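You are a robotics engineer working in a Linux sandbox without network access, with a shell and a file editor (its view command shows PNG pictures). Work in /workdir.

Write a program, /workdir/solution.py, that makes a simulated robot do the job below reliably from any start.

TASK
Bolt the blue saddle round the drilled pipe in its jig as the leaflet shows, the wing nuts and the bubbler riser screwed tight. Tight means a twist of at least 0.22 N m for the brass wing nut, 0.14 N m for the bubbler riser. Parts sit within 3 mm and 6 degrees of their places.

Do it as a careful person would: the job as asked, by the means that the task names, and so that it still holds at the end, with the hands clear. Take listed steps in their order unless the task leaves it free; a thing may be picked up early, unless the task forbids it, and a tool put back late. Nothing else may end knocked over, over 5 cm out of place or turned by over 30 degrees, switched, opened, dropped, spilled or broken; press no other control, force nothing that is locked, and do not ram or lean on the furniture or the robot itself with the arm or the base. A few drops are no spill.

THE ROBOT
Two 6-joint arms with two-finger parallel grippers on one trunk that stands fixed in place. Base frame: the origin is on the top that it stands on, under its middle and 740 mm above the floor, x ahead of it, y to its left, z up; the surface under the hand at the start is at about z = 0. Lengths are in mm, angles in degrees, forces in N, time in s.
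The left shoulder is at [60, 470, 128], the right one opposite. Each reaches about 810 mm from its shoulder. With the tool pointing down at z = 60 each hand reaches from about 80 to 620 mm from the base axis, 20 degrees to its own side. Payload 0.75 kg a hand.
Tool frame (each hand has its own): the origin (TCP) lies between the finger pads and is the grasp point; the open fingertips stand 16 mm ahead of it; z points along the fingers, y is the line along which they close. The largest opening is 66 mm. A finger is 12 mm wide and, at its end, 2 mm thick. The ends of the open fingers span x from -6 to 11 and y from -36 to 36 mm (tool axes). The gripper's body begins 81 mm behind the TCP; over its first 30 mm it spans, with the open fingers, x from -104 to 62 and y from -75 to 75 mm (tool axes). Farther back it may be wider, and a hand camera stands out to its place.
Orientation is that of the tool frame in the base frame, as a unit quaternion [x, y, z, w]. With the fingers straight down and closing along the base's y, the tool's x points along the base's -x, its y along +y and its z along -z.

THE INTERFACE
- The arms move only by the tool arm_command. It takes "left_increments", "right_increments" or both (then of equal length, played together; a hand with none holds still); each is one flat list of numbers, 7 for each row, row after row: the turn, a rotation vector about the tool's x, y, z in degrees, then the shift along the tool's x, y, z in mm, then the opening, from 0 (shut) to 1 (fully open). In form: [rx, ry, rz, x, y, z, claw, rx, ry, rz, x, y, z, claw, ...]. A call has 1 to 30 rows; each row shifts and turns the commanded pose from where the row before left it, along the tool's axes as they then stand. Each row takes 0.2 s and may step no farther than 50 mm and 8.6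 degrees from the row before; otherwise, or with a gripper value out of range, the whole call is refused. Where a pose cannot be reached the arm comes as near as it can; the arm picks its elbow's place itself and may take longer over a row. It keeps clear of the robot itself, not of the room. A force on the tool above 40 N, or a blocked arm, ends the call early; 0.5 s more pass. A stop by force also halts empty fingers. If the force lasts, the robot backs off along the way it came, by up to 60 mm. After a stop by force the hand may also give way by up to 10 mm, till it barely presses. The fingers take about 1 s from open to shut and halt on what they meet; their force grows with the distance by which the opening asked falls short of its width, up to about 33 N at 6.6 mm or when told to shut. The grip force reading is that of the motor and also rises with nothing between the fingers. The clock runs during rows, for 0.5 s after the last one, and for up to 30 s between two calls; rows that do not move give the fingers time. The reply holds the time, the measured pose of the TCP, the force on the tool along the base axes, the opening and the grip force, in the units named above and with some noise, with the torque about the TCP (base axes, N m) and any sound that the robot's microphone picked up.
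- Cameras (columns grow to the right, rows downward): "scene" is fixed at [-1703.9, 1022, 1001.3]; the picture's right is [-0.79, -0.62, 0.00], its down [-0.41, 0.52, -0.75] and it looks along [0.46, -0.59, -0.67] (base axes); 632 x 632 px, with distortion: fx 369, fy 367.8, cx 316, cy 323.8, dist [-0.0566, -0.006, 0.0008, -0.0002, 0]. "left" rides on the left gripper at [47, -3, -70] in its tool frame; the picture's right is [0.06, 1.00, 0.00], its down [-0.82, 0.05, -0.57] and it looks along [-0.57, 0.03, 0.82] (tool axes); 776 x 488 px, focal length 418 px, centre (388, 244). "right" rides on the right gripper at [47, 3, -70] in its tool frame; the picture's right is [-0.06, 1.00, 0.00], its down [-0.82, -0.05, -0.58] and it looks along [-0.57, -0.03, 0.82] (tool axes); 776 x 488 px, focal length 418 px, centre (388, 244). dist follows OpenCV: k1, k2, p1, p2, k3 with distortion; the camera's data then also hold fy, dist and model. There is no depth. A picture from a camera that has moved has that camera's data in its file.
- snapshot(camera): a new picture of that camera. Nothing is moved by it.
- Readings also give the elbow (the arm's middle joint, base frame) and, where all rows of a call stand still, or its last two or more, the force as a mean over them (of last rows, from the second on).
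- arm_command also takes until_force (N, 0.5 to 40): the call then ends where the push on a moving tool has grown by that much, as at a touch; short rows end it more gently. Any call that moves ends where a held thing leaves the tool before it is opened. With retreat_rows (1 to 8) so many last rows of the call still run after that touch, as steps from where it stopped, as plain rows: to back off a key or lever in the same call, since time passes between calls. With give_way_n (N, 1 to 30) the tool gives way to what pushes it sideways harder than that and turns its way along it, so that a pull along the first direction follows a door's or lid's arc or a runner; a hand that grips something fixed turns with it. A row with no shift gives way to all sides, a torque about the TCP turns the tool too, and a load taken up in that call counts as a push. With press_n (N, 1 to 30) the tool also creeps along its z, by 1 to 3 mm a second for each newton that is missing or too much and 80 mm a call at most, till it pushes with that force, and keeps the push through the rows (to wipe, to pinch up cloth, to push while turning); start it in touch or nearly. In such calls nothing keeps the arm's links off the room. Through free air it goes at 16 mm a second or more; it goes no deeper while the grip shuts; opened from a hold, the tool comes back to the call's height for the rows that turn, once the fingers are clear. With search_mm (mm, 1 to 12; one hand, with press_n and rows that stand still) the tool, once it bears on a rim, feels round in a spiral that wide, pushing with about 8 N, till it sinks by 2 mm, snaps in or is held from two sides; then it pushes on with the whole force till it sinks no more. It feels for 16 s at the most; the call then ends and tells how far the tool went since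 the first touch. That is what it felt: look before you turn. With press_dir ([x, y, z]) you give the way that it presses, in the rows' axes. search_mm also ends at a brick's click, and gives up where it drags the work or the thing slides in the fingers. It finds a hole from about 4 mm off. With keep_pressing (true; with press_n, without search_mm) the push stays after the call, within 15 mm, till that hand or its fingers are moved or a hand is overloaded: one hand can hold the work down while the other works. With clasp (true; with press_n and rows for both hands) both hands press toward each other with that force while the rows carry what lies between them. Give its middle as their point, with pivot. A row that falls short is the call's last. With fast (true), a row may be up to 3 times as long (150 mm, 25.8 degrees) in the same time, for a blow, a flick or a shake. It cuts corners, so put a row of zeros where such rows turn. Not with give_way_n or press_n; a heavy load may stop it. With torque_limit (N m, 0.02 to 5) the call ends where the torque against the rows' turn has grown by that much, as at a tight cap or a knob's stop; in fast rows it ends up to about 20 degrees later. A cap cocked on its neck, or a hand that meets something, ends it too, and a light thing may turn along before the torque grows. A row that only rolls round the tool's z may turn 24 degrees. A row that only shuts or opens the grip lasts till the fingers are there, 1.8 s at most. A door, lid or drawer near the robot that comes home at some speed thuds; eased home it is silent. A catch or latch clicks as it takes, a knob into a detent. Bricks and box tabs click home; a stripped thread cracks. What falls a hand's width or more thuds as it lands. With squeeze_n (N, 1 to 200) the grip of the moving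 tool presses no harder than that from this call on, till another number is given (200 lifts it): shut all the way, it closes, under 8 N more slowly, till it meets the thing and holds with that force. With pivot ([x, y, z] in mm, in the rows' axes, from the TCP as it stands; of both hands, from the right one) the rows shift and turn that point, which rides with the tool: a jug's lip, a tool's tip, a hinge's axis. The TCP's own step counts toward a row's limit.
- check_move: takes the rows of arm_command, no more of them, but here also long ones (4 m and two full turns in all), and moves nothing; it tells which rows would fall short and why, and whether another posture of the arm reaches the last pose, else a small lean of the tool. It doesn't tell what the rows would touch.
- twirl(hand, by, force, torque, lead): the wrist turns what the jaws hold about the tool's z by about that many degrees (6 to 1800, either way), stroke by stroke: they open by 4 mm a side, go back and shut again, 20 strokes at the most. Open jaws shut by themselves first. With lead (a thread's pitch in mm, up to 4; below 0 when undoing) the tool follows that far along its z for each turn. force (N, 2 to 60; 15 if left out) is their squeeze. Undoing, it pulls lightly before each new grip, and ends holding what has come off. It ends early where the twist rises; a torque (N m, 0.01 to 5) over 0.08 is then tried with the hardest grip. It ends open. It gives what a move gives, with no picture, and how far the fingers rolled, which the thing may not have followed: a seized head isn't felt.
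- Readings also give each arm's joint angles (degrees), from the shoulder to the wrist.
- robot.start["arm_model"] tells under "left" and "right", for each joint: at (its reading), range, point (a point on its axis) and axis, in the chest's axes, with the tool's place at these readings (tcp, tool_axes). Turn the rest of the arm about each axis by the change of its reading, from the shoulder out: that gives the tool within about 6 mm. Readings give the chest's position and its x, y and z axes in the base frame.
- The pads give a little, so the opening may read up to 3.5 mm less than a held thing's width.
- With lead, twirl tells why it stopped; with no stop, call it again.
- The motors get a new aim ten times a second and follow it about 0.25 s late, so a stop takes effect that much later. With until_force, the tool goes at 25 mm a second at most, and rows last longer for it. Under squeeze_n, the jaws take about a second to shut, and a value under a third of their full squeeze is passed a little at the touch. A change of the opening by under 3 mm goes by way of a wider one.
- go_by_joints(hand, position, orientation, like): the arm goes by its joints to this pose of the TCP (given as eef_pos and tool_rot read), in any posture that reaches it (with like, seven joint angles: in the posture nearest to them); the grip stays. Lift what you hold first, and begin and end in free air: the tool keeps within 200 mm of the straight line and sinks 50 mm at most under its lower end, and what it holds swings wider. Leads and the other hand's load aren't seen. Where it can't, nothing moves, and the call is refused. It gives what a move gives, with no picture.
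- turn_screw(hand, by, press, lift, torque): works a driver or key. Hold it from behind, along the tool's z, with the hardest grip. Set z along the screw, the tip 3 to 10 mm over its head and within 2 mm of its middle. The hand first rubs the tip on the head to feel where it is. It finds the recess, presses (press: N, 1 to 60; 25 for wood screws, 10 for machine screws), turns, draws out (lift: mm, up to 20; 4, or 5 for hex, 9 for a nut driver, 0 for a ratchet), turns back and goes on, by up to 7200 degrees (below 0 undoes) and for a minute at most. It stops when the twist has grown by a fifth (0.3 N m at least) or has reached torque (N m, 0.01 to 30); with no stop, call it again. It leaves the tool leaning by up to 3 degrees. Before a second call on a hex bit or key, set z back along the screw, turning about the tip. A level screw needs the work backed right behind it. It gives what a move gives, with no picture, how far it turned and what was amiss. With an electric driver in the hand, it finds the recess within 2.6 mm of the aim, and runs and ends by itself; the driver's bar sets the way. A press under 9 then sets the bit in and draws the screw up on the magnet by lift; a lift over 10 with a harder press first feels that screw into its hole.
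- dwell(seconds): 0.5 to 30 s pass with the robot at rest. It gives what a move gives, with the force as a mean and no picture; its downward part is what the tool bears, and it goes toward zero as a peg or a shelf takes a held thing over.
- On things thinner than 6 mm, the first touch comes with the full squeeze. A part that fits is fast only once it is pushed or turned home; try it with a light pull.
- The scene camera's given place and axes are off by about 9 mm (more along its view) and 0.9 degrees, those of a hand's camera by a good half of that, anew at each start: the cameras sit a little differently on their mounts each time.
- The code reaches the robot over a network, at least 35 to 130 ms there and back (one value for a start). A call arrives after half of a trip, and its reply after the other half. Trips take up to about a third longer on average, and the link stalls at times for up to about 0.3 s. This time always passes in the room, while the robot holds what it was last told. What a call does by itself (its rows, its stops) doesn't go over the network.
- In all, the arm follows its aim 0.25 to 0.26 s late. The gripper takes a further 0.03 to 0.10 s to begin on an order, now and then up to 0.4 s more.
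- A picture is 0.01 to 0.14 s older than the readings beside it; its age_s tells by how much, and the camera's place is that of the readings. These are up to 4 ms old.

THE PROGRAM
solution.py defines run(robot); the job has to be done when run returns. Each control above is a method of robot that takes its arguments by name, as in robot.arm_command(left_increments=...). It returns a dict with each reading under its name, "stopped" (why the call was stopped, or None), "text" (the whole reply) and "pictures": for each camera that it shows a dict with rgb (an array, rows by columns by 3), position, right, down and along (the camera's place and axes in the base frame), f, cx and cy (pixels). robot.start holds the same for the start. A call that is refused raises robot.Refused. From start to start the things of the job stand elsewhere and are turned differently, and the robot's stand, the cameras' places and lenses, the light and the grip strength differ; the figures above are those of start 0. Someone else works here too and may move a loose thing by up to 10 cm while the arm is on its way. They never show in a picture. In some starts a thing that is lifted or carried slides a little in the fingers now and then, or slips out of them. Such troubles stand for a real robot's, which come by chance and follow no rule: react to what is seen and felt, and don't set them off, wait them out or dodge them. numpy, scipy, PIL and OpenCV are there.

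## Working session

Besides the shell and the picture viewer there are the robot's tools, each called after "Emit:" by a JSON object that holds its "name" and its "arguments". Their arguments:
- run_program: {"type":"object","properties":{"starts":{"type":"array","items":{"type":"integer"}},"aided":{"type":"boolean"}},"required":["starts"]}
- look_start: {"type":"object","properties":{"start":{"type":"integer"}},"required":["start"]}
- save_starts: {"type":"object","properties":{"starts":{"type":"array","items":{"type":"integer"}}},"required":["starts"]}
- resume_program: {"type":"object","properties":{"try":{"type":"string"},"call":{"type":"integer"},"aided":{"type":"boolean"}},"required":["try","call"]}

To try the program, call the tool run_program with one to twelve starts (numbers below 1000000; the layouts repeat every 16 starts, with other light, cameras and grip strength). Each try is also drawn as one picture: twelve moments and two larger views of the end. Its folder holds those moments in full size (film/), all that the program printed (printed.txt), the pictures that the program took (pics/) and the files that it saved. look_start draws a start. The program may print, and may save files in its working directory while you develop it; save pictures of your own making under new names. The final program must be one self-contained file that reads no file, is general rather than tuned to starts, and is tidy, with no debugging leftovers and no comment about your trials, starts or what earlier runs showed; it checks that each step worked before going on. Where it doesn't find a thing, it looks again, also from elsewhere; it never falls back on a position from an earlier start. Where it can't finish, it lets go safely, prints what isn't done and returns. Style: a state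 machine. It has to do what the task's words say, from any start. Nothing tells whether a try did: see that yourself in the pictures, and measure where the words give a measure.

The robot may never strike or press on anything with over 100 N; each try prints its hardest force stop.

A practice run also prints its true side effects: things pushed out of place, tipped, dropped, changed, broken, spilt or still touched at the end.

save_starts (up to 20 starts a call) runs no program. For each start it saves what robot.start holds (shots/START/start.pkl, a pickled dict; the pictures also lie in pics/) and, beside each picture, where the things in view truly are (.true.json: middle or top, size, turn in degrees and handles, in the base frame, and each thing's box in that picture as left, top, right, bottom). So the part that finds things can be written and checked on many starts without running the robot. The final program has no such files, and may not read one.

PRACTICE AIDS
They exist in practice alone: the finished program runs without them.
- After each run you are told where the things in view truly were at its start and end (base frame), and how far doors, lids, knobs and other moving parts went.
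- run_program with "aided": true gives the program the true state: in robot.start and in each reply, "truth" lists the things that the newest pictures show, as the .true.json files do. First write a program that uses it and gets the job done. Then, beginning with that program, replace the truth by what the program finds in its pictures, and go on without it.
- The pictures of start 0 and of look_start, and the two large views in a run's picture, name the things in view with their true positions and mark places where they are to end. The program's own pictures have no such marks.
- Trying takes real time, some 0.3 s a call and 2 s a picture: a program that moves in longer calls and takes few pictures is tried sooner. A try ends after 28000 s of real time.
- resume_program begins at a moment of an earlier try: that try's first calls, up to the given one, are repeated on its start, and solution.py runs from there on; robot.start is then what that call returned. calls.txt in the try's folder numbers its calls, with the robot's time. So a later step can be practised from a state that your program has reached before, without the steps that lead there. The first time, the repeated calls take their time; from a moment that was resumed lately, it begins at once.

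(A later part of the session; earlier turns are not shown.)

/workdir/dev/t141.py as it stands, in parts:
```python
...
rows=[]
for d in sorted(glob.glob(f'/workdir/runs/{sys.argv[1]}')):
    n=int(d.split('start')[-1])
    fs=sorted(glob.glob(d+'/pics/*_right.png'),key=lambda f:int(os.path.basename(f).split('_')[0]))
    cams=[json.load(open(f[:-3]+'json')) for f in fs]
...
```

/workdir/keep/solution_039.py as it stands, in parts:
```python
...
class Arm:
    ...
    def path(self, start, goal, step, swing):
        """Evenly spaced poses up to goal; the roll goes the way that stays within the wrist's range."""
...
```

View /workdir/v/a.png

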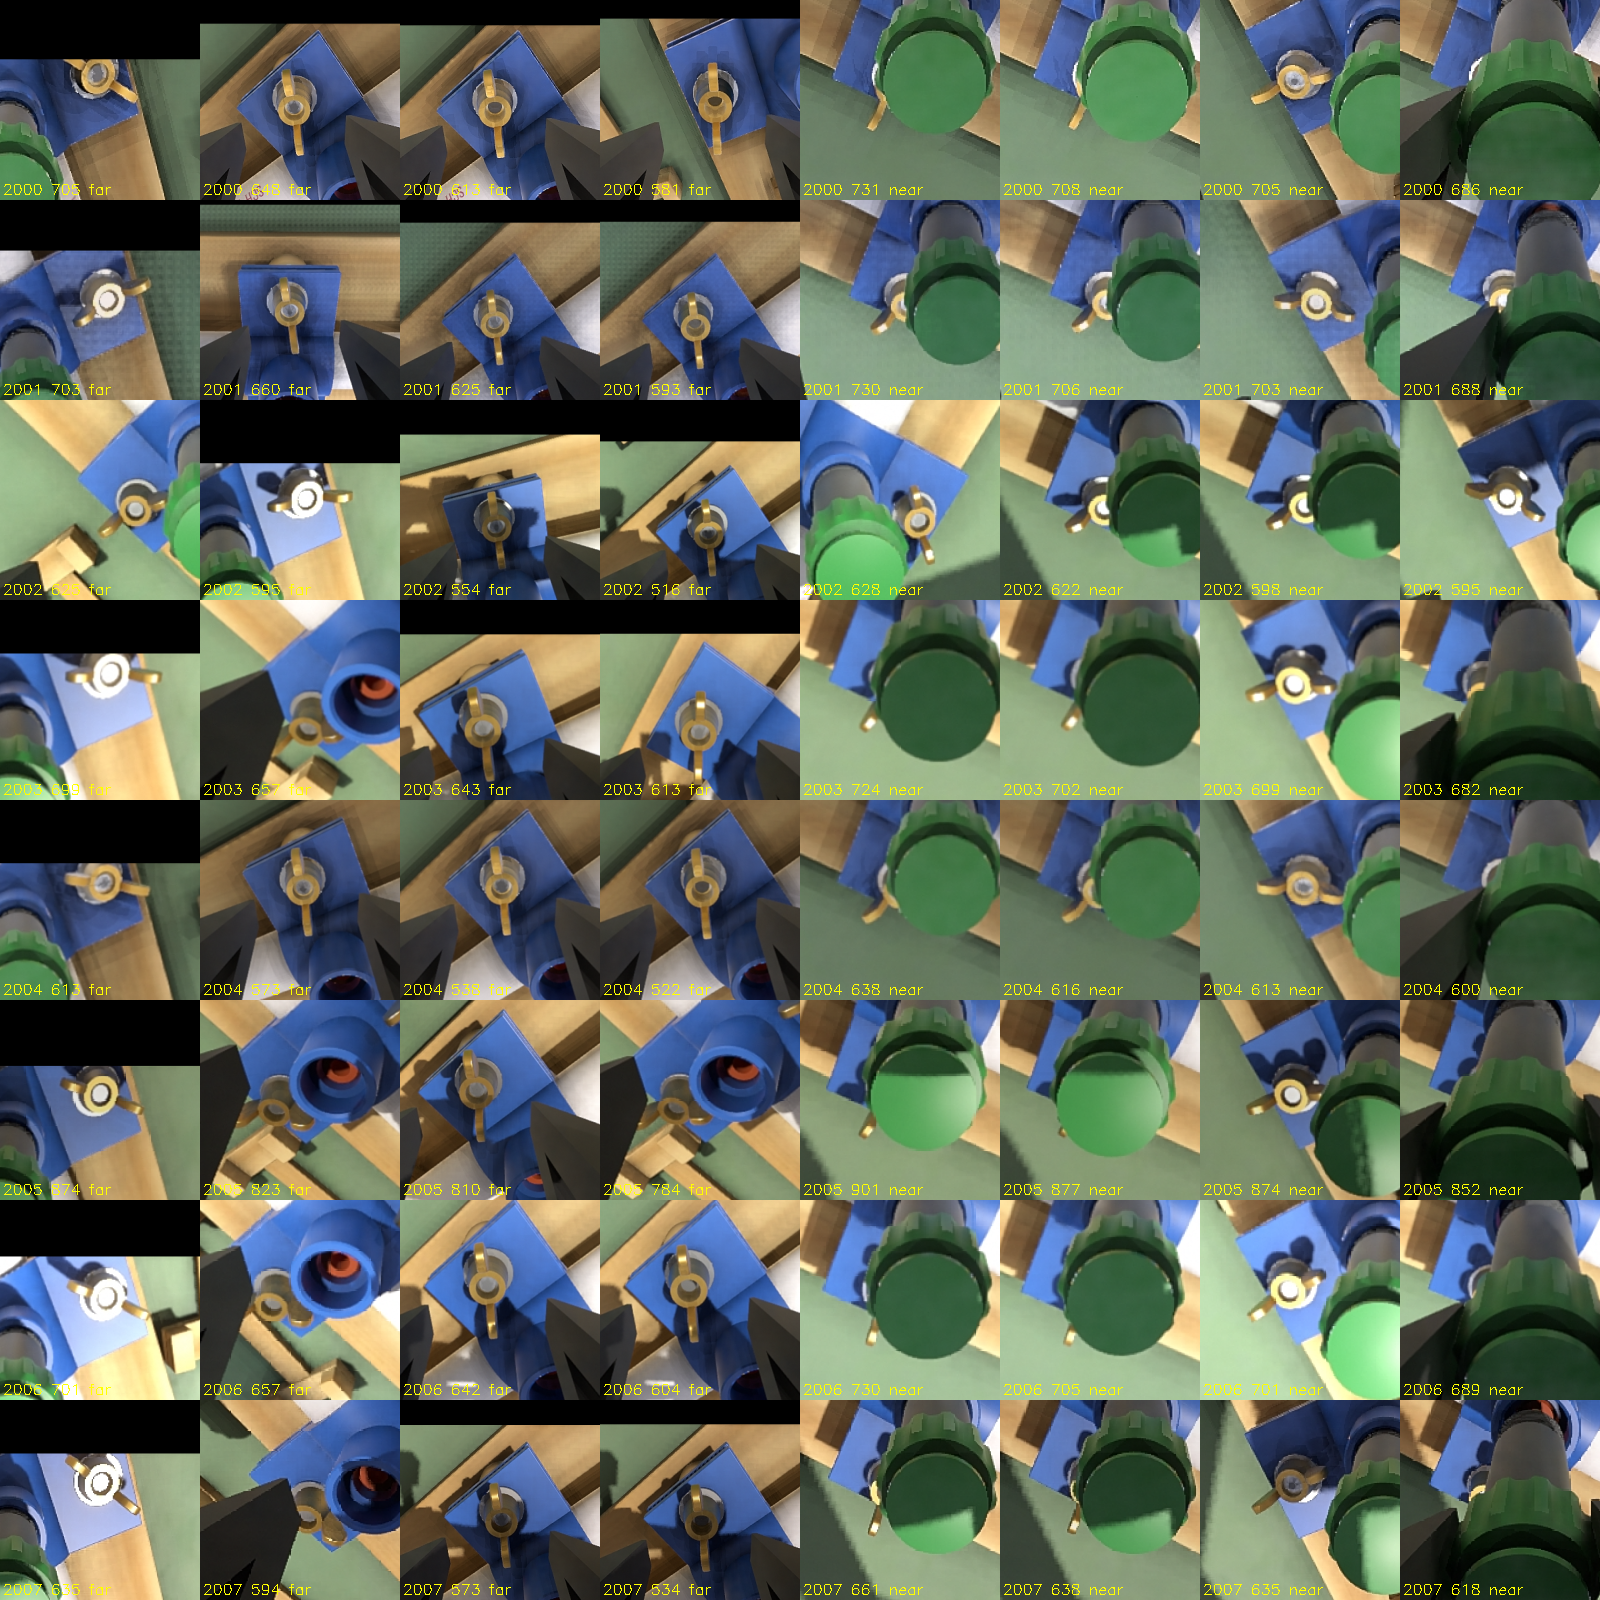

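Emit:
{"name": "run_program", "arguments": {"starts": [2008,2009,2010,2011,2012,2013,2014,2015]}}

```text
start 2008: the program ran to its end; ended at 935 s after 655 calls; force stops 0; side effects: none; picture: runs/040_start2008/film.png
truly, at the start (base frame, mm): lower saddle half middle [368.0, 3.0, 10.0], turned -77.0 degrees; drilled pipe middle [441.0, -170.0, 25.0], turned -72.0 degrees; orange grommet middle [453.0, 95.0, 11.0], turned -142.0 degrees; saddle outlet middle [154.0, -336.0, 22.0], turned 80.0 degrees; saddle bolt middle [471.0, -3.0, 15.0], turned -53.0 degrees; saddle bolt middle [477.0, -312.0, 15.0], turned -81.0 degrees; brass wing nut middle [187.0, -444.0, 12.0], turned 174.0 degrees; brass wing nut middle [411.0, -462.0, 12.0], turned -25.0 degrees; bubbler riser middle [432.0, -385.0, 44.0], turned 23.0 degrees; washer board middle [199.0, 22.0, 8.0], turned -124.0 degrees; new diaphragm middle [270.0, 245.0, 16.0], turned -90.0 degrees; tray middle [380.0, 225.0, 12.0], turned -90.0 degrees; pipe rest middle [440.0, -170.0, 11.0], turned -72.0 degrees; test gauge middle [245.0, -600.0, 44.0], turned -90.0 degrees; saddle leaflet middle [622.0, -211.0, 133.0], turned -91.0 degrees; pump parts board middle [160.0, -600.0, 10.0], turned -90.0 degrees
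truly, at the end (base frame, mm): lower saddle half middle [300.0, -191.0, 37.0], turned 90.0 degrees; drilled pipe middle [299.0, -191.0, 49.0], turned -90.0 degrees; orange grommet middle [299.0, -190.0, 68.0], turned 37.0 degrees; saddle outlet middle [299.0, -190.0, 72.0], turned 90.0 degrees; saddle bolt middle [260.0, -190.0, 51.0], turned -36.0 degrees; saddle washer middle [260.0, -190.0, 56.0], turned -158.0 degrees; brass wing nut middle [260.0, -190.0, 69.0], turned 139.0 degrees; bubbler riser middle [299.0, -190.0, 127.0], turned -151.0 degrees; valve leaflet middle [629.0, 460.0, 133.0], turned -90.0 degrees; torn diaphragm middle [440.0, 330.0, 16.0], turned -90.0 degrees; green valve bonnet middle [350.0, 650.0, 29.0], turned -90.0 degrees; pipe rest middle [440.0, -170.0, 11.0], turned -72.0 degrees; tray middle [380.0, 225.0, 12.0], turned -90.0 degrees; washer board middle [199.0, 22.0, 8.0], turned -124.0 degrees; new diaphragm middle [270.0, 245.0, 16.0], turned -90.0 degrees; saddle leaflet middle [622.0, -211.0, 133.0], turned -91.0 degrees
Done: the saddle is bolted round the pipe; the wing nuts and the riser are tight.

start 2009: the program ran to its end; ended at 884 s after 645 calls; force stops 0; side effects: none; picture: runs/040_start2009/film.png
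truly, at the start (base frame, mm): lower saddle half middle [175.0, -68.0, 10.0], turned 18.0 degrees; drilled pipe middle [437.0, -463.0, 17.0], turned -79.0 degrees; saddle outlet middle [76.0, -314.0, 22.0], turned 13.0 degrees; saddle bolt middle [412.0, -85.0, 15.0], turned 51.0 degrees; brass wing nut middle [322.0, -479.0, 12.0], turned -121.0 degrees; bubbler riser middle [259.0, -335.0, 44.0], turned -7.0 degrees; torn diaphragm middle [440.0, 330.0, 16.0], turned -90.0 degrees; green valve bonnet middle [350.0, 650.0, 29.0], turned -90.0 degrees; valve leaflet middle [629.0, 460.0, 133.0], turned -90.0 degrees; tray middle [380.0, 225.0, 12.0], turned -90.0 degrees; pipe rest middle [425.0, -190.0, 11.0], turned -90.0 degrees; test gauge middle [245.0, -600.0, 44.0], turned -90.0 degrees; washer board middle [357.0, 74.0, 8.0], turned -75.0 degrees
truly, at the end (base frame, mm): drilled pipe middle [300.0, -190.0, 49.0], turned 90.0 degrees; saddle outlet middle [300.0, -190.0, 72.0], turned 90.0 degrees; saddle bolt middle [260.0, -190.0, 51.0], turned -96.0 degrees; saddle washer middle [260.0, -190.0, 56.0], turned 177.0 degrees; brass wing nut middle [260.0, -190.0, 69.0], turned 139.0 degrees; bubbler riser middle [300.0, -189.0, 127.0], turned 158.0 degrees; torn diaphragm middle [440.0, 330.0, 16.0], turned -90.0 degrees; green valve bonnet middle [350.0, 650.0, 29.0], turned -90.0 degrees; valve leaflet middle [629.0, 460.0, 133.0], turned -90.0 degrees; tray middle [380.0, 225.0, 12.0], turned -90.0 degrees; pipe rest middle [425.0, -190.0, 11.0], turned -90.0 degrees; saddle leaflet middle [622.0, -89.0, 133.0], turned -90.0 degrees; washer board middle [357.0, 74.0, 8.0], turned -75.0 degrees
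Done: the saddle is bolted round the pipe; the wing nuts and the riser are tight.

start 2010: the program ran to its end; ended at 969 s after 692 calls; force stops 0; side effects: none; picture: runs/040_start2010/film.png
truly, at the start (base frame, mm): lower saddle half middle [188.0, -115.0, 10.0], turned -67.0 degrees; drilled pipe middle [426.0, -352.0, 25.0], turned -85.0 degrees; saddle outlet middle [186.0, -487.0, 22.0], turned -1.0 degrees; bubbler riser middle [201.0, -301.0, 44.0], turned -89.0 degrees; green valve bonnet middle [350.0, 550.0, 29.0], turned -90.0 degrees; pipe rest middle [425.0, -352.0, 11.0], turned -85.0 degrees; valve leaflet middle [629.0, 360.0, 133.0], turned -90.0 degrees; saddle leaflet middle [601.0, -302.0, 133.0], turned -88.0 degrees; torn diaphragm middle [440.0, 230.0, 16.0], turned -90.0 degrees; pump parts board middle [160.0, -700.0, 10.0], turned -90.0 degrees; tray middle [380.0, 125.0, 12.0], turned -90.0 degrees; new diaphragm middle [270.0, 145.0, 16.0], turned -90.0 degrees
truly, at the end (base frame, mm): drilled pipe middle [300.0, -290.0, 48.0], turned -90.0 degrees; saddle outlet middle [300.0, -290.0, 72.0], turned 90.0 degrees; brass wing nut middle [260.0, -290.0, 69.0], turned 113.0 degrees; bubbler riser middle [301.0, -290.0, 127.0], turned 59.0 degrees; green valve bonnet middle [350.0, 550.0, 29.0], turned -90.0 degrees; valve leaflet middle [629.0, 360.0, 133.0], turned -90.0 degrees; torn diaphragm middle [440.0, 230.0, 16.0], turned -90.0 degrees; pipe rest middle [425.0, -352.0, 11.0], turned -85.0 degrees; saddle leaflet middle [601.0, -302.0, 133.0], turned -88.0 degrees; tray middle [380.0, 125.0, 12.0], turned -90.0 degrees; new diaphragm middle [270.0, 145.0, 16.0], turned -90.0 degrees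; washer board middle [298.0, -8.0, 8.0], turned -91.0 degrees
Done: the saddle is bolted round the pipe; the wing nuts and the riser are tight.

start 2011: the program ran to its end; ended at 1074 s after 788 calls; force stops 0; side effects: none; picture: runs/040_start2011/film.png
truly, at the start (base frame, mm): lower saddle half middle [102.0, 51.0, 10.0], turned 15.0 degrees; drilled pipe middle [418.0, -273.0, 25.0], turned -88.0 degrees; saddle outlet middle [381.0, -448.0, 22.0], turned -39.0 degrees; brass wing nut middle [316.0, -355.0, 12.0], turned -40.0 degrees; bubbler riser middle [165.0, -327.0, 44.0], turned -85.0 degrees; torn diaphragm middle [440.0, 330.0, 16.0], turned -90.0 degrees; green valve bonnet middle [350.0, 650.0, 29.0], turned -90.0 degrees; valve leaflet middle [629.0, 460.0, 133.0], turned -90.0 degrees; tray middle [380.0, 225.0, 12.0], turned -90.0 degrees; new diaphragm middle [270.0, 245.0, 16.0], turned -90.0 degrees; test gauge middle [245.0, -600.0, 44.0], turned -90.0 degrees; pipe rest middle [417.0, -273.0, 11.0], turned -88.0 degrees; saddle leaflet middle [580.0, -241.0, 133.0], turned -93.0 degrees; pump parts board middle [160.0, -600.0, 10.0], turned -90.0 degrees; washer board middle [402.0, 93.0, 8.0], turned -95.0 degrees
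truly, at the end (base frame, mm): drilled pipe middle [300.0, -191.0, 48.0], turned -90.0 degrees; saddle outlet middle [300.0, -190.0, 72.0], turned 90.0 degrees; saddle bolt middle [260.0, -190.0, 52.0], turned -160.0 degrees; saddle washer middle [260.0, -190.0, 56.0], turned 138.0 degrees; brass wing nut middle [260.0, -190.0, 68.0], turned -8.0 degrees; bubbler riser middle [300.0, -190.0, 127.0], turned 64.0 degrees; torn diaphragm middle [440.0, 330.0, 16.0], turned -90.0 degrees; valve leaflet middle [629.0, 460.0, 133.0], turned -90.0 degrees; green valve bonnet middle [350.0, 650.0, 29.0], turned -90.0 degrees; tray middle [380.0, 225.0, 12.0], turned -90.0 degrees; new diaphragm middle [270.0, 245.0, 16.0], turned -90.0 degrees; pipe rest middle [418.0, -273.0, 11.0], turned -87.0 degrees; saddle leaflet middle [580.0, -241.0, 133.0], turned -93.0 degrees; washer board middle [402.0, 93.0, 8.0], turned -95.0 degrees
Done: the saddle is bolted round the pipe; the wing nuts and the riser are tight.

start 2012: the program ran to its end; ended at 858 s after 593 calls; force stops 0; side effects: none; picture: runs/040_start2012/film.png
truly, at the start (base frame, mm): lower saddle half middle [104.0, -205.0, 10.0], turned -161.0 degrees; drilled pipe middle [361.0, -274.0, 25.0], turned -76.0 degrees; saddle outlet middle [277.0, -520.0, 22.0], turned 77.0 degrees; brass wing nut middle [410.0, -544.0, 12.0], turned 61.0 degrees; bubbler riser middle [190.0, -378.0, 44.0], turned 67.0 degrees; valve leaflet middle [579.0, 410.0, 133.0], turned -90.0 degrees; saddle leaflet middle [546.0, -252.0, 133.0], turned -86.0 degrees; green valve bonnet middle [300.0, 600.0, 29.0], turned -90.0 degrees; pipe rest middle [360.0, -274.0, 11.0], turned -76.0 degrees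; torn diaphragm middle [390.0, 280.0, 16.0], turned -90.0 degrees; test gauge middle [195.0, -650.0, 44.0], turned -90.0 degrees; tray middle [330.0, 175.0, 12.0], turned -90.0 degrees; new diaphragm middle [220.0, 195.0, 16.0], turned -90.0 degrees
truly, at the end (base frame, mm): drilled pipe middle [250.0, -240.0, 49.0], turned -90.0 degrees; saddle outlet middle [250.0, -240.0, 73.0], turned -90.0 degrees; saddle washer middle [210.0, -240.0, 56.0], turned 170.0 degrees; saddle bolt middle [210.0, -240.0, 51.0], turned -36.0 degrees; brass wing nut middle [290.0, -240.0, 70.0], turned -18.0 degrees; brass wing nut middle [210.0, -240.0, 69.0], turned -26.0 degrees; bubbler riser middle [250.0, -240.0, 128.0], turned -116.0 degrees; valve leaflet middle [579.0, 410.0, 133.0], turned -90.0 degrees; green valve bonnet middle [300.0, 600.0, 29.0], turned -90.0 degrees; pipe rest middle [360.0, -274.0, 11.0], turned -76.0 degrees; torn diaphragm middle [390.0, 280.0, 16.0], turned -90.0 degrees; washer board middle [204.0, -44.0, 8.0], turned -107.0 degrees; saddle leaflet middle [546.0, -252.0, 133.0], turned -86.0 degrees; tray middle [330.0, 175.0, 12.0], turned -90.0 degrees; new diaphragm middle [220.0, 195.0, 16.0], turned -90.0 degrees
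Done: the saddle is bolted round the pipe; the wing nuts and the riser are tight.

start 2013: the program ran to its end; ended at 822 s after 582 calls; force stops 0; side effects: none; picture: runs/040_start2013/film.png
truly, at the start (base frame, mm): lower saddle half middle [128.0, -268.0, 10.0], turned -168.0 degrees; drilled pipe middle [408.0, -306.0, 25.0], turned -90.0 degrees; saddle outlet middle [406.0, -535.0, 22.0], turned -118.0 degrees; saddle bolt middle [376.0, -136.0, 15.0], turned -160.0 degrees; saddle bolt middle [369.0, -84.0, 15.0], turned -154.0 degrees; brass wing nut middle [304.0, -465.0, 12.0], turned -24.0 degrees; brass wing nut middle [473.0, -435.0, 12.0], turned -158.0 degrees; bubbler riser middle [201.0, -535.0, 44.0], turned 116.0 degrees; green valve bonnet middle [350.0, 550.0, 29.0], turned -90.0 degrees; pipe rest middle [407.0, -306.0, 11.0], turned -90.0 degrees; valve leaflet middle [629.0, 360.0, 133.0], turned -90.0 degrees; saddle leaflet middle [612.0, -326.0, 133.0], turned -90.0 degrees; torn diaphragm middle [440.0, 230.0, 16.0], turned -90.0 degrees; test gauge middle [245.0, -700.0, 44.0], turned -90.0 degrees; pump parts board middle [160.0, -700.0, 10.0], turned -90.0 degrees; tray middle [380.0, 125.0, 12.0], turned -90.0 degrees
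truly, at the end (base frame, mm): drilled pipe middle [301.0, -289.0, 49.0], turned -90.0 degrees; saddle outlet middle [301.0, -290.0, 72.0], turned -90.0 degrees; saddle bolt middle [260.0, -290.0, 52.0], turned -159.0 degrees; saddle washer middle [261.0, -290.0, 56.0], turned -114.0 degrees; brass wing nut middle [260.0, -290.0, 69.0], turned -179.0 degrees; bubbler riser middle [301.0, -289.0, 127.0], turned -103.0 degrees; green valve bonnet middle [350.0, 550.0, 29.0], turned -90.0 degrees; pipe rest middle [406.0, -306.0, 11.0], turned -90.0 degrees; valve leaflet middle [629.0, 360.0, 133.0], turned -90.0 degrees; torn diaphragm middle [440.0, 230.0, 16.0], turned -90.0 degrees; saddle leaflet middle [612.0, -326.0, 133.0], turned -90.0 degrees; washer board middle [449.0, -1.0, 8.0], turned -94.0 degrees; tray middle [380.0, 125.0, 12.0], turned -90.0 degrees
Done: the saddle is bolted round the pipe; the wing nuts and the riser are tight.

start 2014: the program ran to its end; ended at 2040 s after 1294 calls; force stops 0; side effects: none; picture: runs/040_start2014/film.png
truly, at the start (base frame, mm): lower saddle half middle [301.0, -6.0, 10.0], turned -122.0 degrees; drilled pipe middle [430.0, -184.0, 25.0], turned -88.0 degrees; orange grommet middle [424.0, -11.0, 11.0], turned -52.0 degrees; saddle outlet middle [486.0, -458.0, 22.0], turned 14.0 degrees; saddle bolt middle [371.0, -137.0, 15.0], turned -37.0 degrees; brass wing nut middle [306.0, -364.0, 12.0], turned -136.0 degrees; brass wing nut middle [442.0, -363.0, 12.0], turned 9.0 degrees; bubbler riser middle [186.0, -108.0, 44.0], turned 157.0 degrees; washer board middle [299.0, 121.0, 8.0], turned -93.0 degrees; tray middle [380.0, 225.0, 12.0], turned -90.0 degrees; new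 diaphragm middle [270.0, 245.0, 16.0], turned -90.0 degrees; pipe rest middle [429.0, -184.0, 11.0], turned -88.0 degrees; saddle leaflet middle [612.0, -140.0, 133.0], turned -91.0 degrees; torn diaphragm middle [440.0, 330.0, 16.0], turned -90.0 degrees
truly, at the end (base frame, mm): lower saddle half middle [300.0, -190.0, 36.0], turned 91.0 degrees; drilled pipe middle [300.0, -190.0, 48.0], turned -89.0 degrees; orange grommet middle [299.0, -190.0, 67.0], turned -57.0 degrees; saddle outlet middle [299.0, -190.0, 72.0], turned 91.0 degrees; saddle bolt middle [260.0, -190.0, 51.0], turned -159.0 degrees; saddle washer middle [330.0, -221.0, 19.0], turned -55.0 degrees; brass wing nut middle [330.0, -200.0, 68.0], turned 137.0 degrees; bubbler riser middle [186.0, -108.0, 44.0], turned 157.0 degrees; pipe rest middle [429.0, -184.0, 11.0], turned -88.0 degrees; valve leaflet middle [629.0, 460.0, 133.0], turned -90.0 degrees; torn diaphragm middle [440.0, 330.0, 16.0], turned -90.0 degrees; saddle leaflet middle [612.0, -140.0, 133.0], turned -91.0 degrees; tray middle [380.0, 225.0, 12.0], turned -90.0 degrees; new diaphragm middle [270.0, 245.0, 16.0], turned -90.0 degrees; washer board middle [299.0, 121.0, 8.0], turned -93.0 degrees
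Not done: wing nut, bubbler riser - no wing nut is to be seen

start 2015: the program ran to its end; ended at 935 s after 669 calls; force stops 0; side effects: none; picture: runs/040_start2015/film.png
truly, at the start (base frame, mm): lower saddle half middle [185.0, -60.0, 10.0], turned 86.0 degrees; drilled pipe middle [407.0, -201.0, 25.0], turned -78.0 degrees; saddle outlet middle [166.0, -189.0, 22.0], turned 87.0 degrees; brass wing nut middle [315.0, -474.0, 12.0], turned -101.0 degrees; bubbler riser middle [321.0, -383.0, 44.0], turned 34.0 degrees; torn diaphragm middle [440.0, 330.0, 16.0], turned -90.0 degrees; valve leaflet middle [629.0, 460.0, 133.0], turned -90.0 degrees; green valve bonnet middle [350.0, 650.0, 29.0], turned -90.0 degrees; pipe rest middle [406.0, -201.0, 11.0], turned -78.0 degrees; tray middle [380.0, 225.0, 12.0], turned -90.0 degrees; test gauge middle [245.0, -600.0, 44.0], turned -90.0 degrees; saddle leaflet middle [613.0, -173.0, 133.0], turned -88.0 degrees; pump parts board middle [160.0, -600.0, 10.0], turned -90.0 degrees
truly, at the end (base frame, mm): drilled pipe middle [300.0, -191.0, 49.0], turned -90.0 degrees; saddle outlet middle [300.0, -190.0, 73.0], turned 90.0 degrees; saddle bolt middle [260.0, -190.0, 51.0], turned 85.0 degrees; saddle washer middle [259.0, -190.0, 56.0], turned -40.0 degrees; brass wing nut middle [260.0, -190.0, 69.0], turned -33.0 degrees; bubbler riser middle [300.0, -190.0, 128.0], turned -131.0 degrees; torn diaphragm middle [440.0, 330.0, 16.0], turned -90.0 degrees; valve leaflet middle [629.0, 460.0, 133.0], turned -90.0 degrees; green valve bonnet middle [350.0, 650.0, 29.0], turned -90.0 degrees; pipe rest middle [406.0, -201.0, 11.0], turned -78.0 degrees; tray middle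 [380.0, 225.0, 12.0], turned -90.0 degrees; saddle leaflet middle [613.0, -173.0, 133.0], turned -88.0 degrees; washer board middle [251.0, 86.0, 8.0], turned -85.0 degrees
Done: the saddle is bolted round the pipe; the wing nuts and the riser are tight.
```

```bash
cd /workdir; grep -n -A32 'def twist_home' solution.py; grep -n -A14 'def turned_freely' solution.py; grep -n -A14 'def drive' solution.py; grep -n -A22 'def leaflet_steps' solution.py
```

```text
1910:    def twist_home(self, step, axis, hold):
1911-        """Turn on by small steps until the wrist bears well over the twist that is asked, or more than that twist
1912-        for so long that the fingers must be slipping. Tells whether it did; it gives up if the fingers come off."""
1913-        arm, twists = self.arm, []
1914-        start = frame([*axis[:2, 3], (arm.tool @ hold)[2, 3]], axis)
1915-        for command in arm.swivel(apply(hold, step.handle.point), axis[:3, 3], np.arange(arm.q[5] + 4, WRIST_END + 10, 4)):
1916-            self.confirm(arm.send([command], hold=2))
1917-            twists.append(arm.reply["right_wrist_torque"][2] - WRIST_FRICTION)
1918-            if twists[-1] > 1.5 * step.twist + 0.04 or len(twists) >= 12 and np.mean(twists[-12:]) > step.twist:
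1919-                return True
1920-            if twists[-1] < max(twists) - 0.28 or norm(gap(arm.tool @ hold, start)[:3]) > 4.5:
1921-                break
1922-        return False
1923-
1924-    def wind_nut(self, step):
1925-        """Push a wing nut round by some half turns, with the fingers as a fork between its wings.
1926-        Tells how far it turned and whether its twist was met."""
1927-        arm, nut = self.arm, step.part
1928-        fork, gap_width, play, lift, end = inv(pose(z=14) @ DOWN @ pose(-3, 0, -FINGERTIP)), 16, 43, 13.5, 125
1929-
1930-        def over(wrists, heights):
1931-            return helix(arm, self.jig.pose @ step.aim(), fork, wrists, heights)
1932-
1933-        def between_wings():
1934-            return wrap(arm.joints(pose(*nut.pose[:3, 3], rz=yaw_of(nut.pose)) @ inv(fork))[5] + 75, 180) - 75
1935-
1936-        expected = step.height
1937-        self.travel(over([between_wings()], expected + 24)[0], 34)
1938-        self.inspect(step, self.look())
1939-        start = between_wings()
1940-        self.move(over([start], step.height + lift + 2)[0], claw=gap_width, hold=1)
1941-        if step.height > max(expected + 2, step.release - 1.5):
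1942-            self.start_thread(step, nut.pose)
1880:    def turned_freely(self, went):
1881-        """After a turn with a torque limit: nothing but that torque has stopped it. Tells whether it went all the way."""
1882-        self.confirm(went or "torque" in str(self.arm.reply["stopped"]))
1883-        return went
1884-
1885-    def drive(self, step, axis, height, torque, fast=False):
1886-        """Turn a gripped part inward, until the wrist is at its end or the torque is met."""
1887-        start = self.arm.q[5]
1888-        wrists = steps_to(start, WRIST_END, 24 if fast else 8.2)
1889-        poses = helix(self.arm, axis, self.hold, wrists, height - step.pitch * (wrists - start) / 360)
1890-        went = self.arm.follow(poses, learn=False, torque_limit=torque, fast=fast)
1891-        return self.turned_freely(went)
1892-
1893-    def start_thread(self, step, place):
1894-        """Grip the part anew as it stands on its thread, press it on and give it a turn. If it binds, turn it back."""
1885:    def drive(self, step, axis, height, torque, fast=False):
1886-        """Turn a gripped part inward, until the wrist is at its end or the torque is met."""
1887-        start = self.arm.q[5]
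1888-        wrists = steps_to(start, WRIST_END, 24 if fast else 8.2)
1889-        poses = helix(self.arm, axis, self.hold, wrists, height - step.pitch * (wrists - start) / 360)
1890-        went = self.arm.follow(poses, learn=False, torque_limit=torque, fast=fast)
1891-        return self.turned_freely(went)
1892-
1893-    def start_thread(self, step, place):
1894-        """Grip the part anew as it stands on its thread, press it on and give it a turn. If it binds, turn it back."""
1895-        arm, axis = self.arm, self.jig.pose @ step.aim()
1896-        self.grip = Grip(step.handle, step.handle.depths[0])
1897-        self.hold, before = self.grip.hold, arm.q[5]
1898-        wrist = arm.joints(frame(axis[:3, 3], pose(rz=yaw_of(place))) @ self.grip.tool)[5]
1899-        wrist = before + wrap(wrist - before, step.kind.period or 1)
1142:def leaflet_steps():
1143-    sides = (POST_X, -POST_X)
1144-    bolts = [Step(BOLTS, pose(x, 0, POST_TOP - 5), [(5, None)], -2, (0.7, 0.7, 0.3, 1.5, 1.5, 10)) for x in sides]
1145-    lower = Step(LOWERS, pose(z=25.5, rz=90), [(25.6, None)], -1, (1, 1, 1, 1.5, 1.5, 1.5))
1146-    pipe = Step(PIPES, pose(z=47.6, rz=90), [(20, None)], 2, (1, 0.5, 0.7, 4, 0.5, 0.5))
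1147-    grommet = Step(GROMMETS, pose(z=55.8), [(8.5, pipe), (2.5, pipe)], 0.5, (1, 1, 1, 5, 5, 1))
1148-    outlet = Step(OUTLETS, pose(z=49.3, rz=90), [(16.9, None), (7, grommet)], 0.7, (1, 1, 1, 3, 1, 1))
1149-    washers = [Step(WASHERS, pose(x, 0, 54.4), [(11.8, bolt)], 4, (0.7, 0.7, 2, 5, 5, 1)) for x, bolt in zip(sides, bolts)]
1150-    nuts = [Step(NUTS, pose(x, 0, 56.2), [(10, bolt)], 7, (0.7, 0.7, 1.5, 1.5, 1.5, 12), 1.25, 0.22,
1151-                 Handle((0, 0, 10), 14.5, (3,))) for x, bolt in zip(sides, bolts)]
1152-    riser = Step(RISERS, pose(z=82.6), [(10.8, outlet)], 6, (1, 1, 1.5, 1.5, 1.5, 1), 1.81, 0.14, RISERS.handles[0])
1153-    return [*bolts, lower, pipe, grommet, outlet, *washers, *nuts, riser]
1154-
1155-
1156-# ---------------------------------------------------------------- finding things in pictures
1157-
1158-def hiders(picture, thing, others):
1159-    """Those of the other things that may stand between the camera and this one."""
1160-    eye, sight = picture.camera[:3, 3], thing.middle - picture.camera[:3, 3]
1161-    line = eye + np.linspace(0, 1, 30)[:, None] * sight
1162-    return [other.body(picture) for other in others if other.distance(line).min() < thing.kind.size]
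1163-
1164-
```

```bash
cd /workdir; mkdir -p keep/040_start2014; cp -r runs/040_start2014/* keep/040_start2014/; du -sh keep/040_start2014; cat > dev/t142.py <<'E'
"""t142.py RUN lo hi [cols] [scale] : contact sheet of the right pictures"""
import sys,glob,cv2,numpy as np,os
d='/workdir/runs/'+sys.argv[1];lo,hi=int(sys.argv[2]),int(sys.argv[3]);cols=int(sys.argv[4]) if len(sys.argv)>4 else 6
fs=sorted(glob.glob(d+'/pics/*_right.png'),key=lambda f:int(os.path.basename(f).split('_')[0]))
tiles=[];W=1800//cols
for f in fs:
    n=int(os.path.basename(f).split('_')[0])
    if lo<=n<=hi:
        im=cv2.resize(cv2.imread(f)[0:400,128:648],(W,W*400//520),interpolation=cv2.INTER_AREA)
        cv2.putText(im,str(n),(4,im.shape[0]-6),0,0.6,(0,255,255),2);tiles.append(im)
while len(tiles)%cols: tiles.append(tiles[0]*0)
cv2.imwrite('/workdir/v/a.png',np.vstack([np.hstack(tiles[i:i+cols]) for i in range(0,len(tiles),cols)]))
print(len(tiles))
E
ls runs/040_start2014/pics | grep png | cut -d_ -f1 | sort -n | tr '\n' ' '; python3 dev/t142.py 040_start2014 290 470 7
```

```text
154M	keep/040_start2014
000 000 000 006 008 010 013 015 018 020 022 025 027 030 032 035 039 042 046 050 053 057 060 064 066 074 078 080 086 091 095 098 100 102 104 107 109 111 113 116 118 121 123 127 130 134 137 139 146 149 152 169 174 177 179 186 189 191 202 207 210 212 218 221 223 239 243 247 258 262 265 267 273 277 279 291 299 303 306 310 312 317 320 322 330 340 344 348 350 359 362 366 369 371 381 386 389 391 400 404 407 409 419 423 429 431 437 440 443 445 465 468 471 475 477 486 489 491 507 510 514 517 520 536 552 562 572 591 595 598 610 620 623 626 639 642 646 651 654 657 660 663 666 670 672 676 679 687 690 693 696 699 702 706 708 716 719 727 730 733 736 739 742 745 747 754 757 759 768 771 774 777 780 794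 797 800 812 815 818 829 832 835 841 844 847 850 853 856 859 861 867 870 879 882 885 888 891 894 897 899 904 907 909 920 923 927 942 945 948 959 962 965 970 973 976 979 982 985 988 992 995 999 1001 1003 1005 1007 1009 1011 1013 1015 1017 1019 1021 1023 1027 1031 1035 1039 1044 1048 1051 1054 1057 1060 1063 1066 1069 1072 1075 1078 1080 1089 1092 1100 1103 1106 1109 1112 1115 1118 1120 1127 1130 1132 1155 1158 1161 1176 1179 1182 1192 1196 1199 1204 1207 1210 1214 1216 1218 1220 1222 1224 1226 1228 1230 1232 1234 1236 1238 1242 1246 1250 1254 1257 1260 1266 1268 1270 1272 1274 1276 1278 1280 1282 1284 1286 1288 1290 1294 1298 1302 1305 1308 1311 1315 1318 1321 1327 1329 1331 1333 1335 1337 1339 1341 1343 1345 1347 1349 1351 1354 1357 1360 42
```

View /workdir/v/a.png

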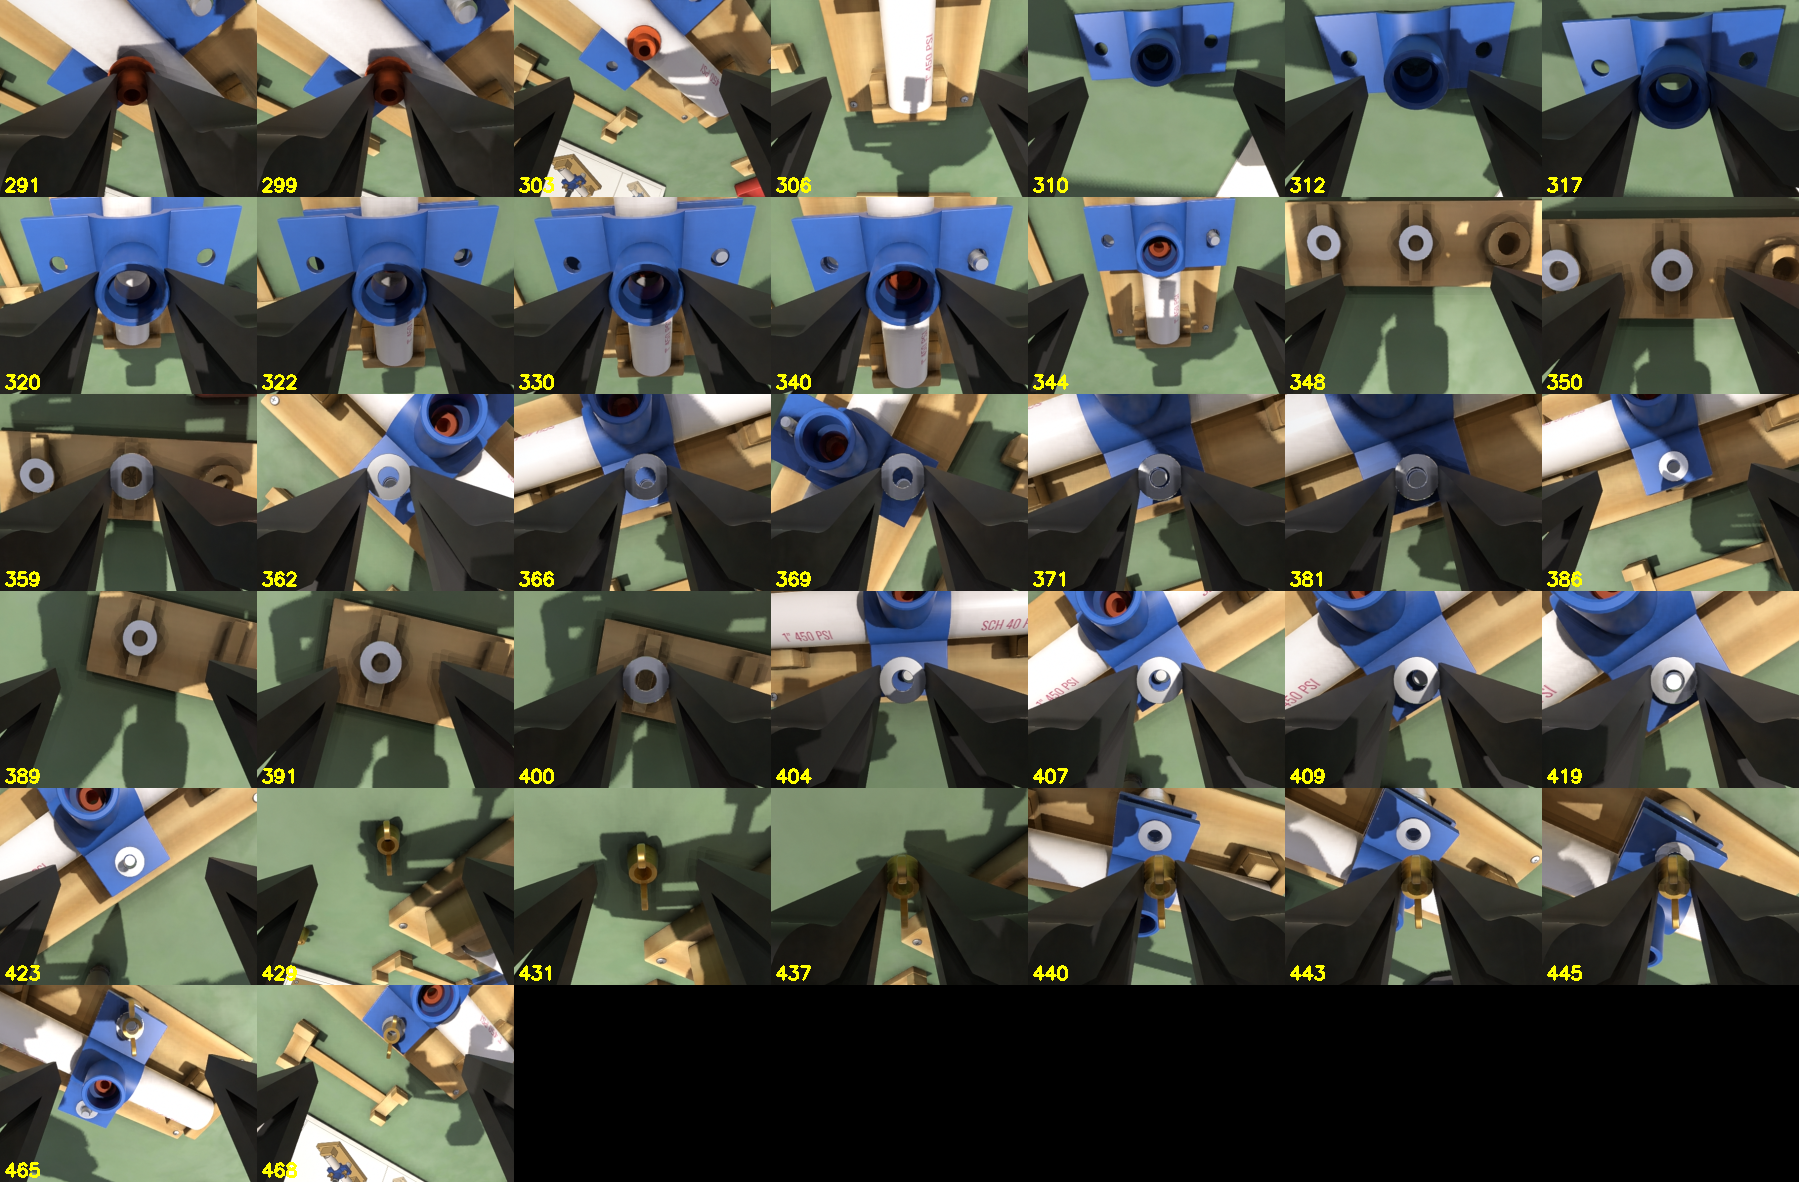

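```bash
cd /workdir; python3 dev/t142.py 040_start2014 57 224 7
```

```text
49
```

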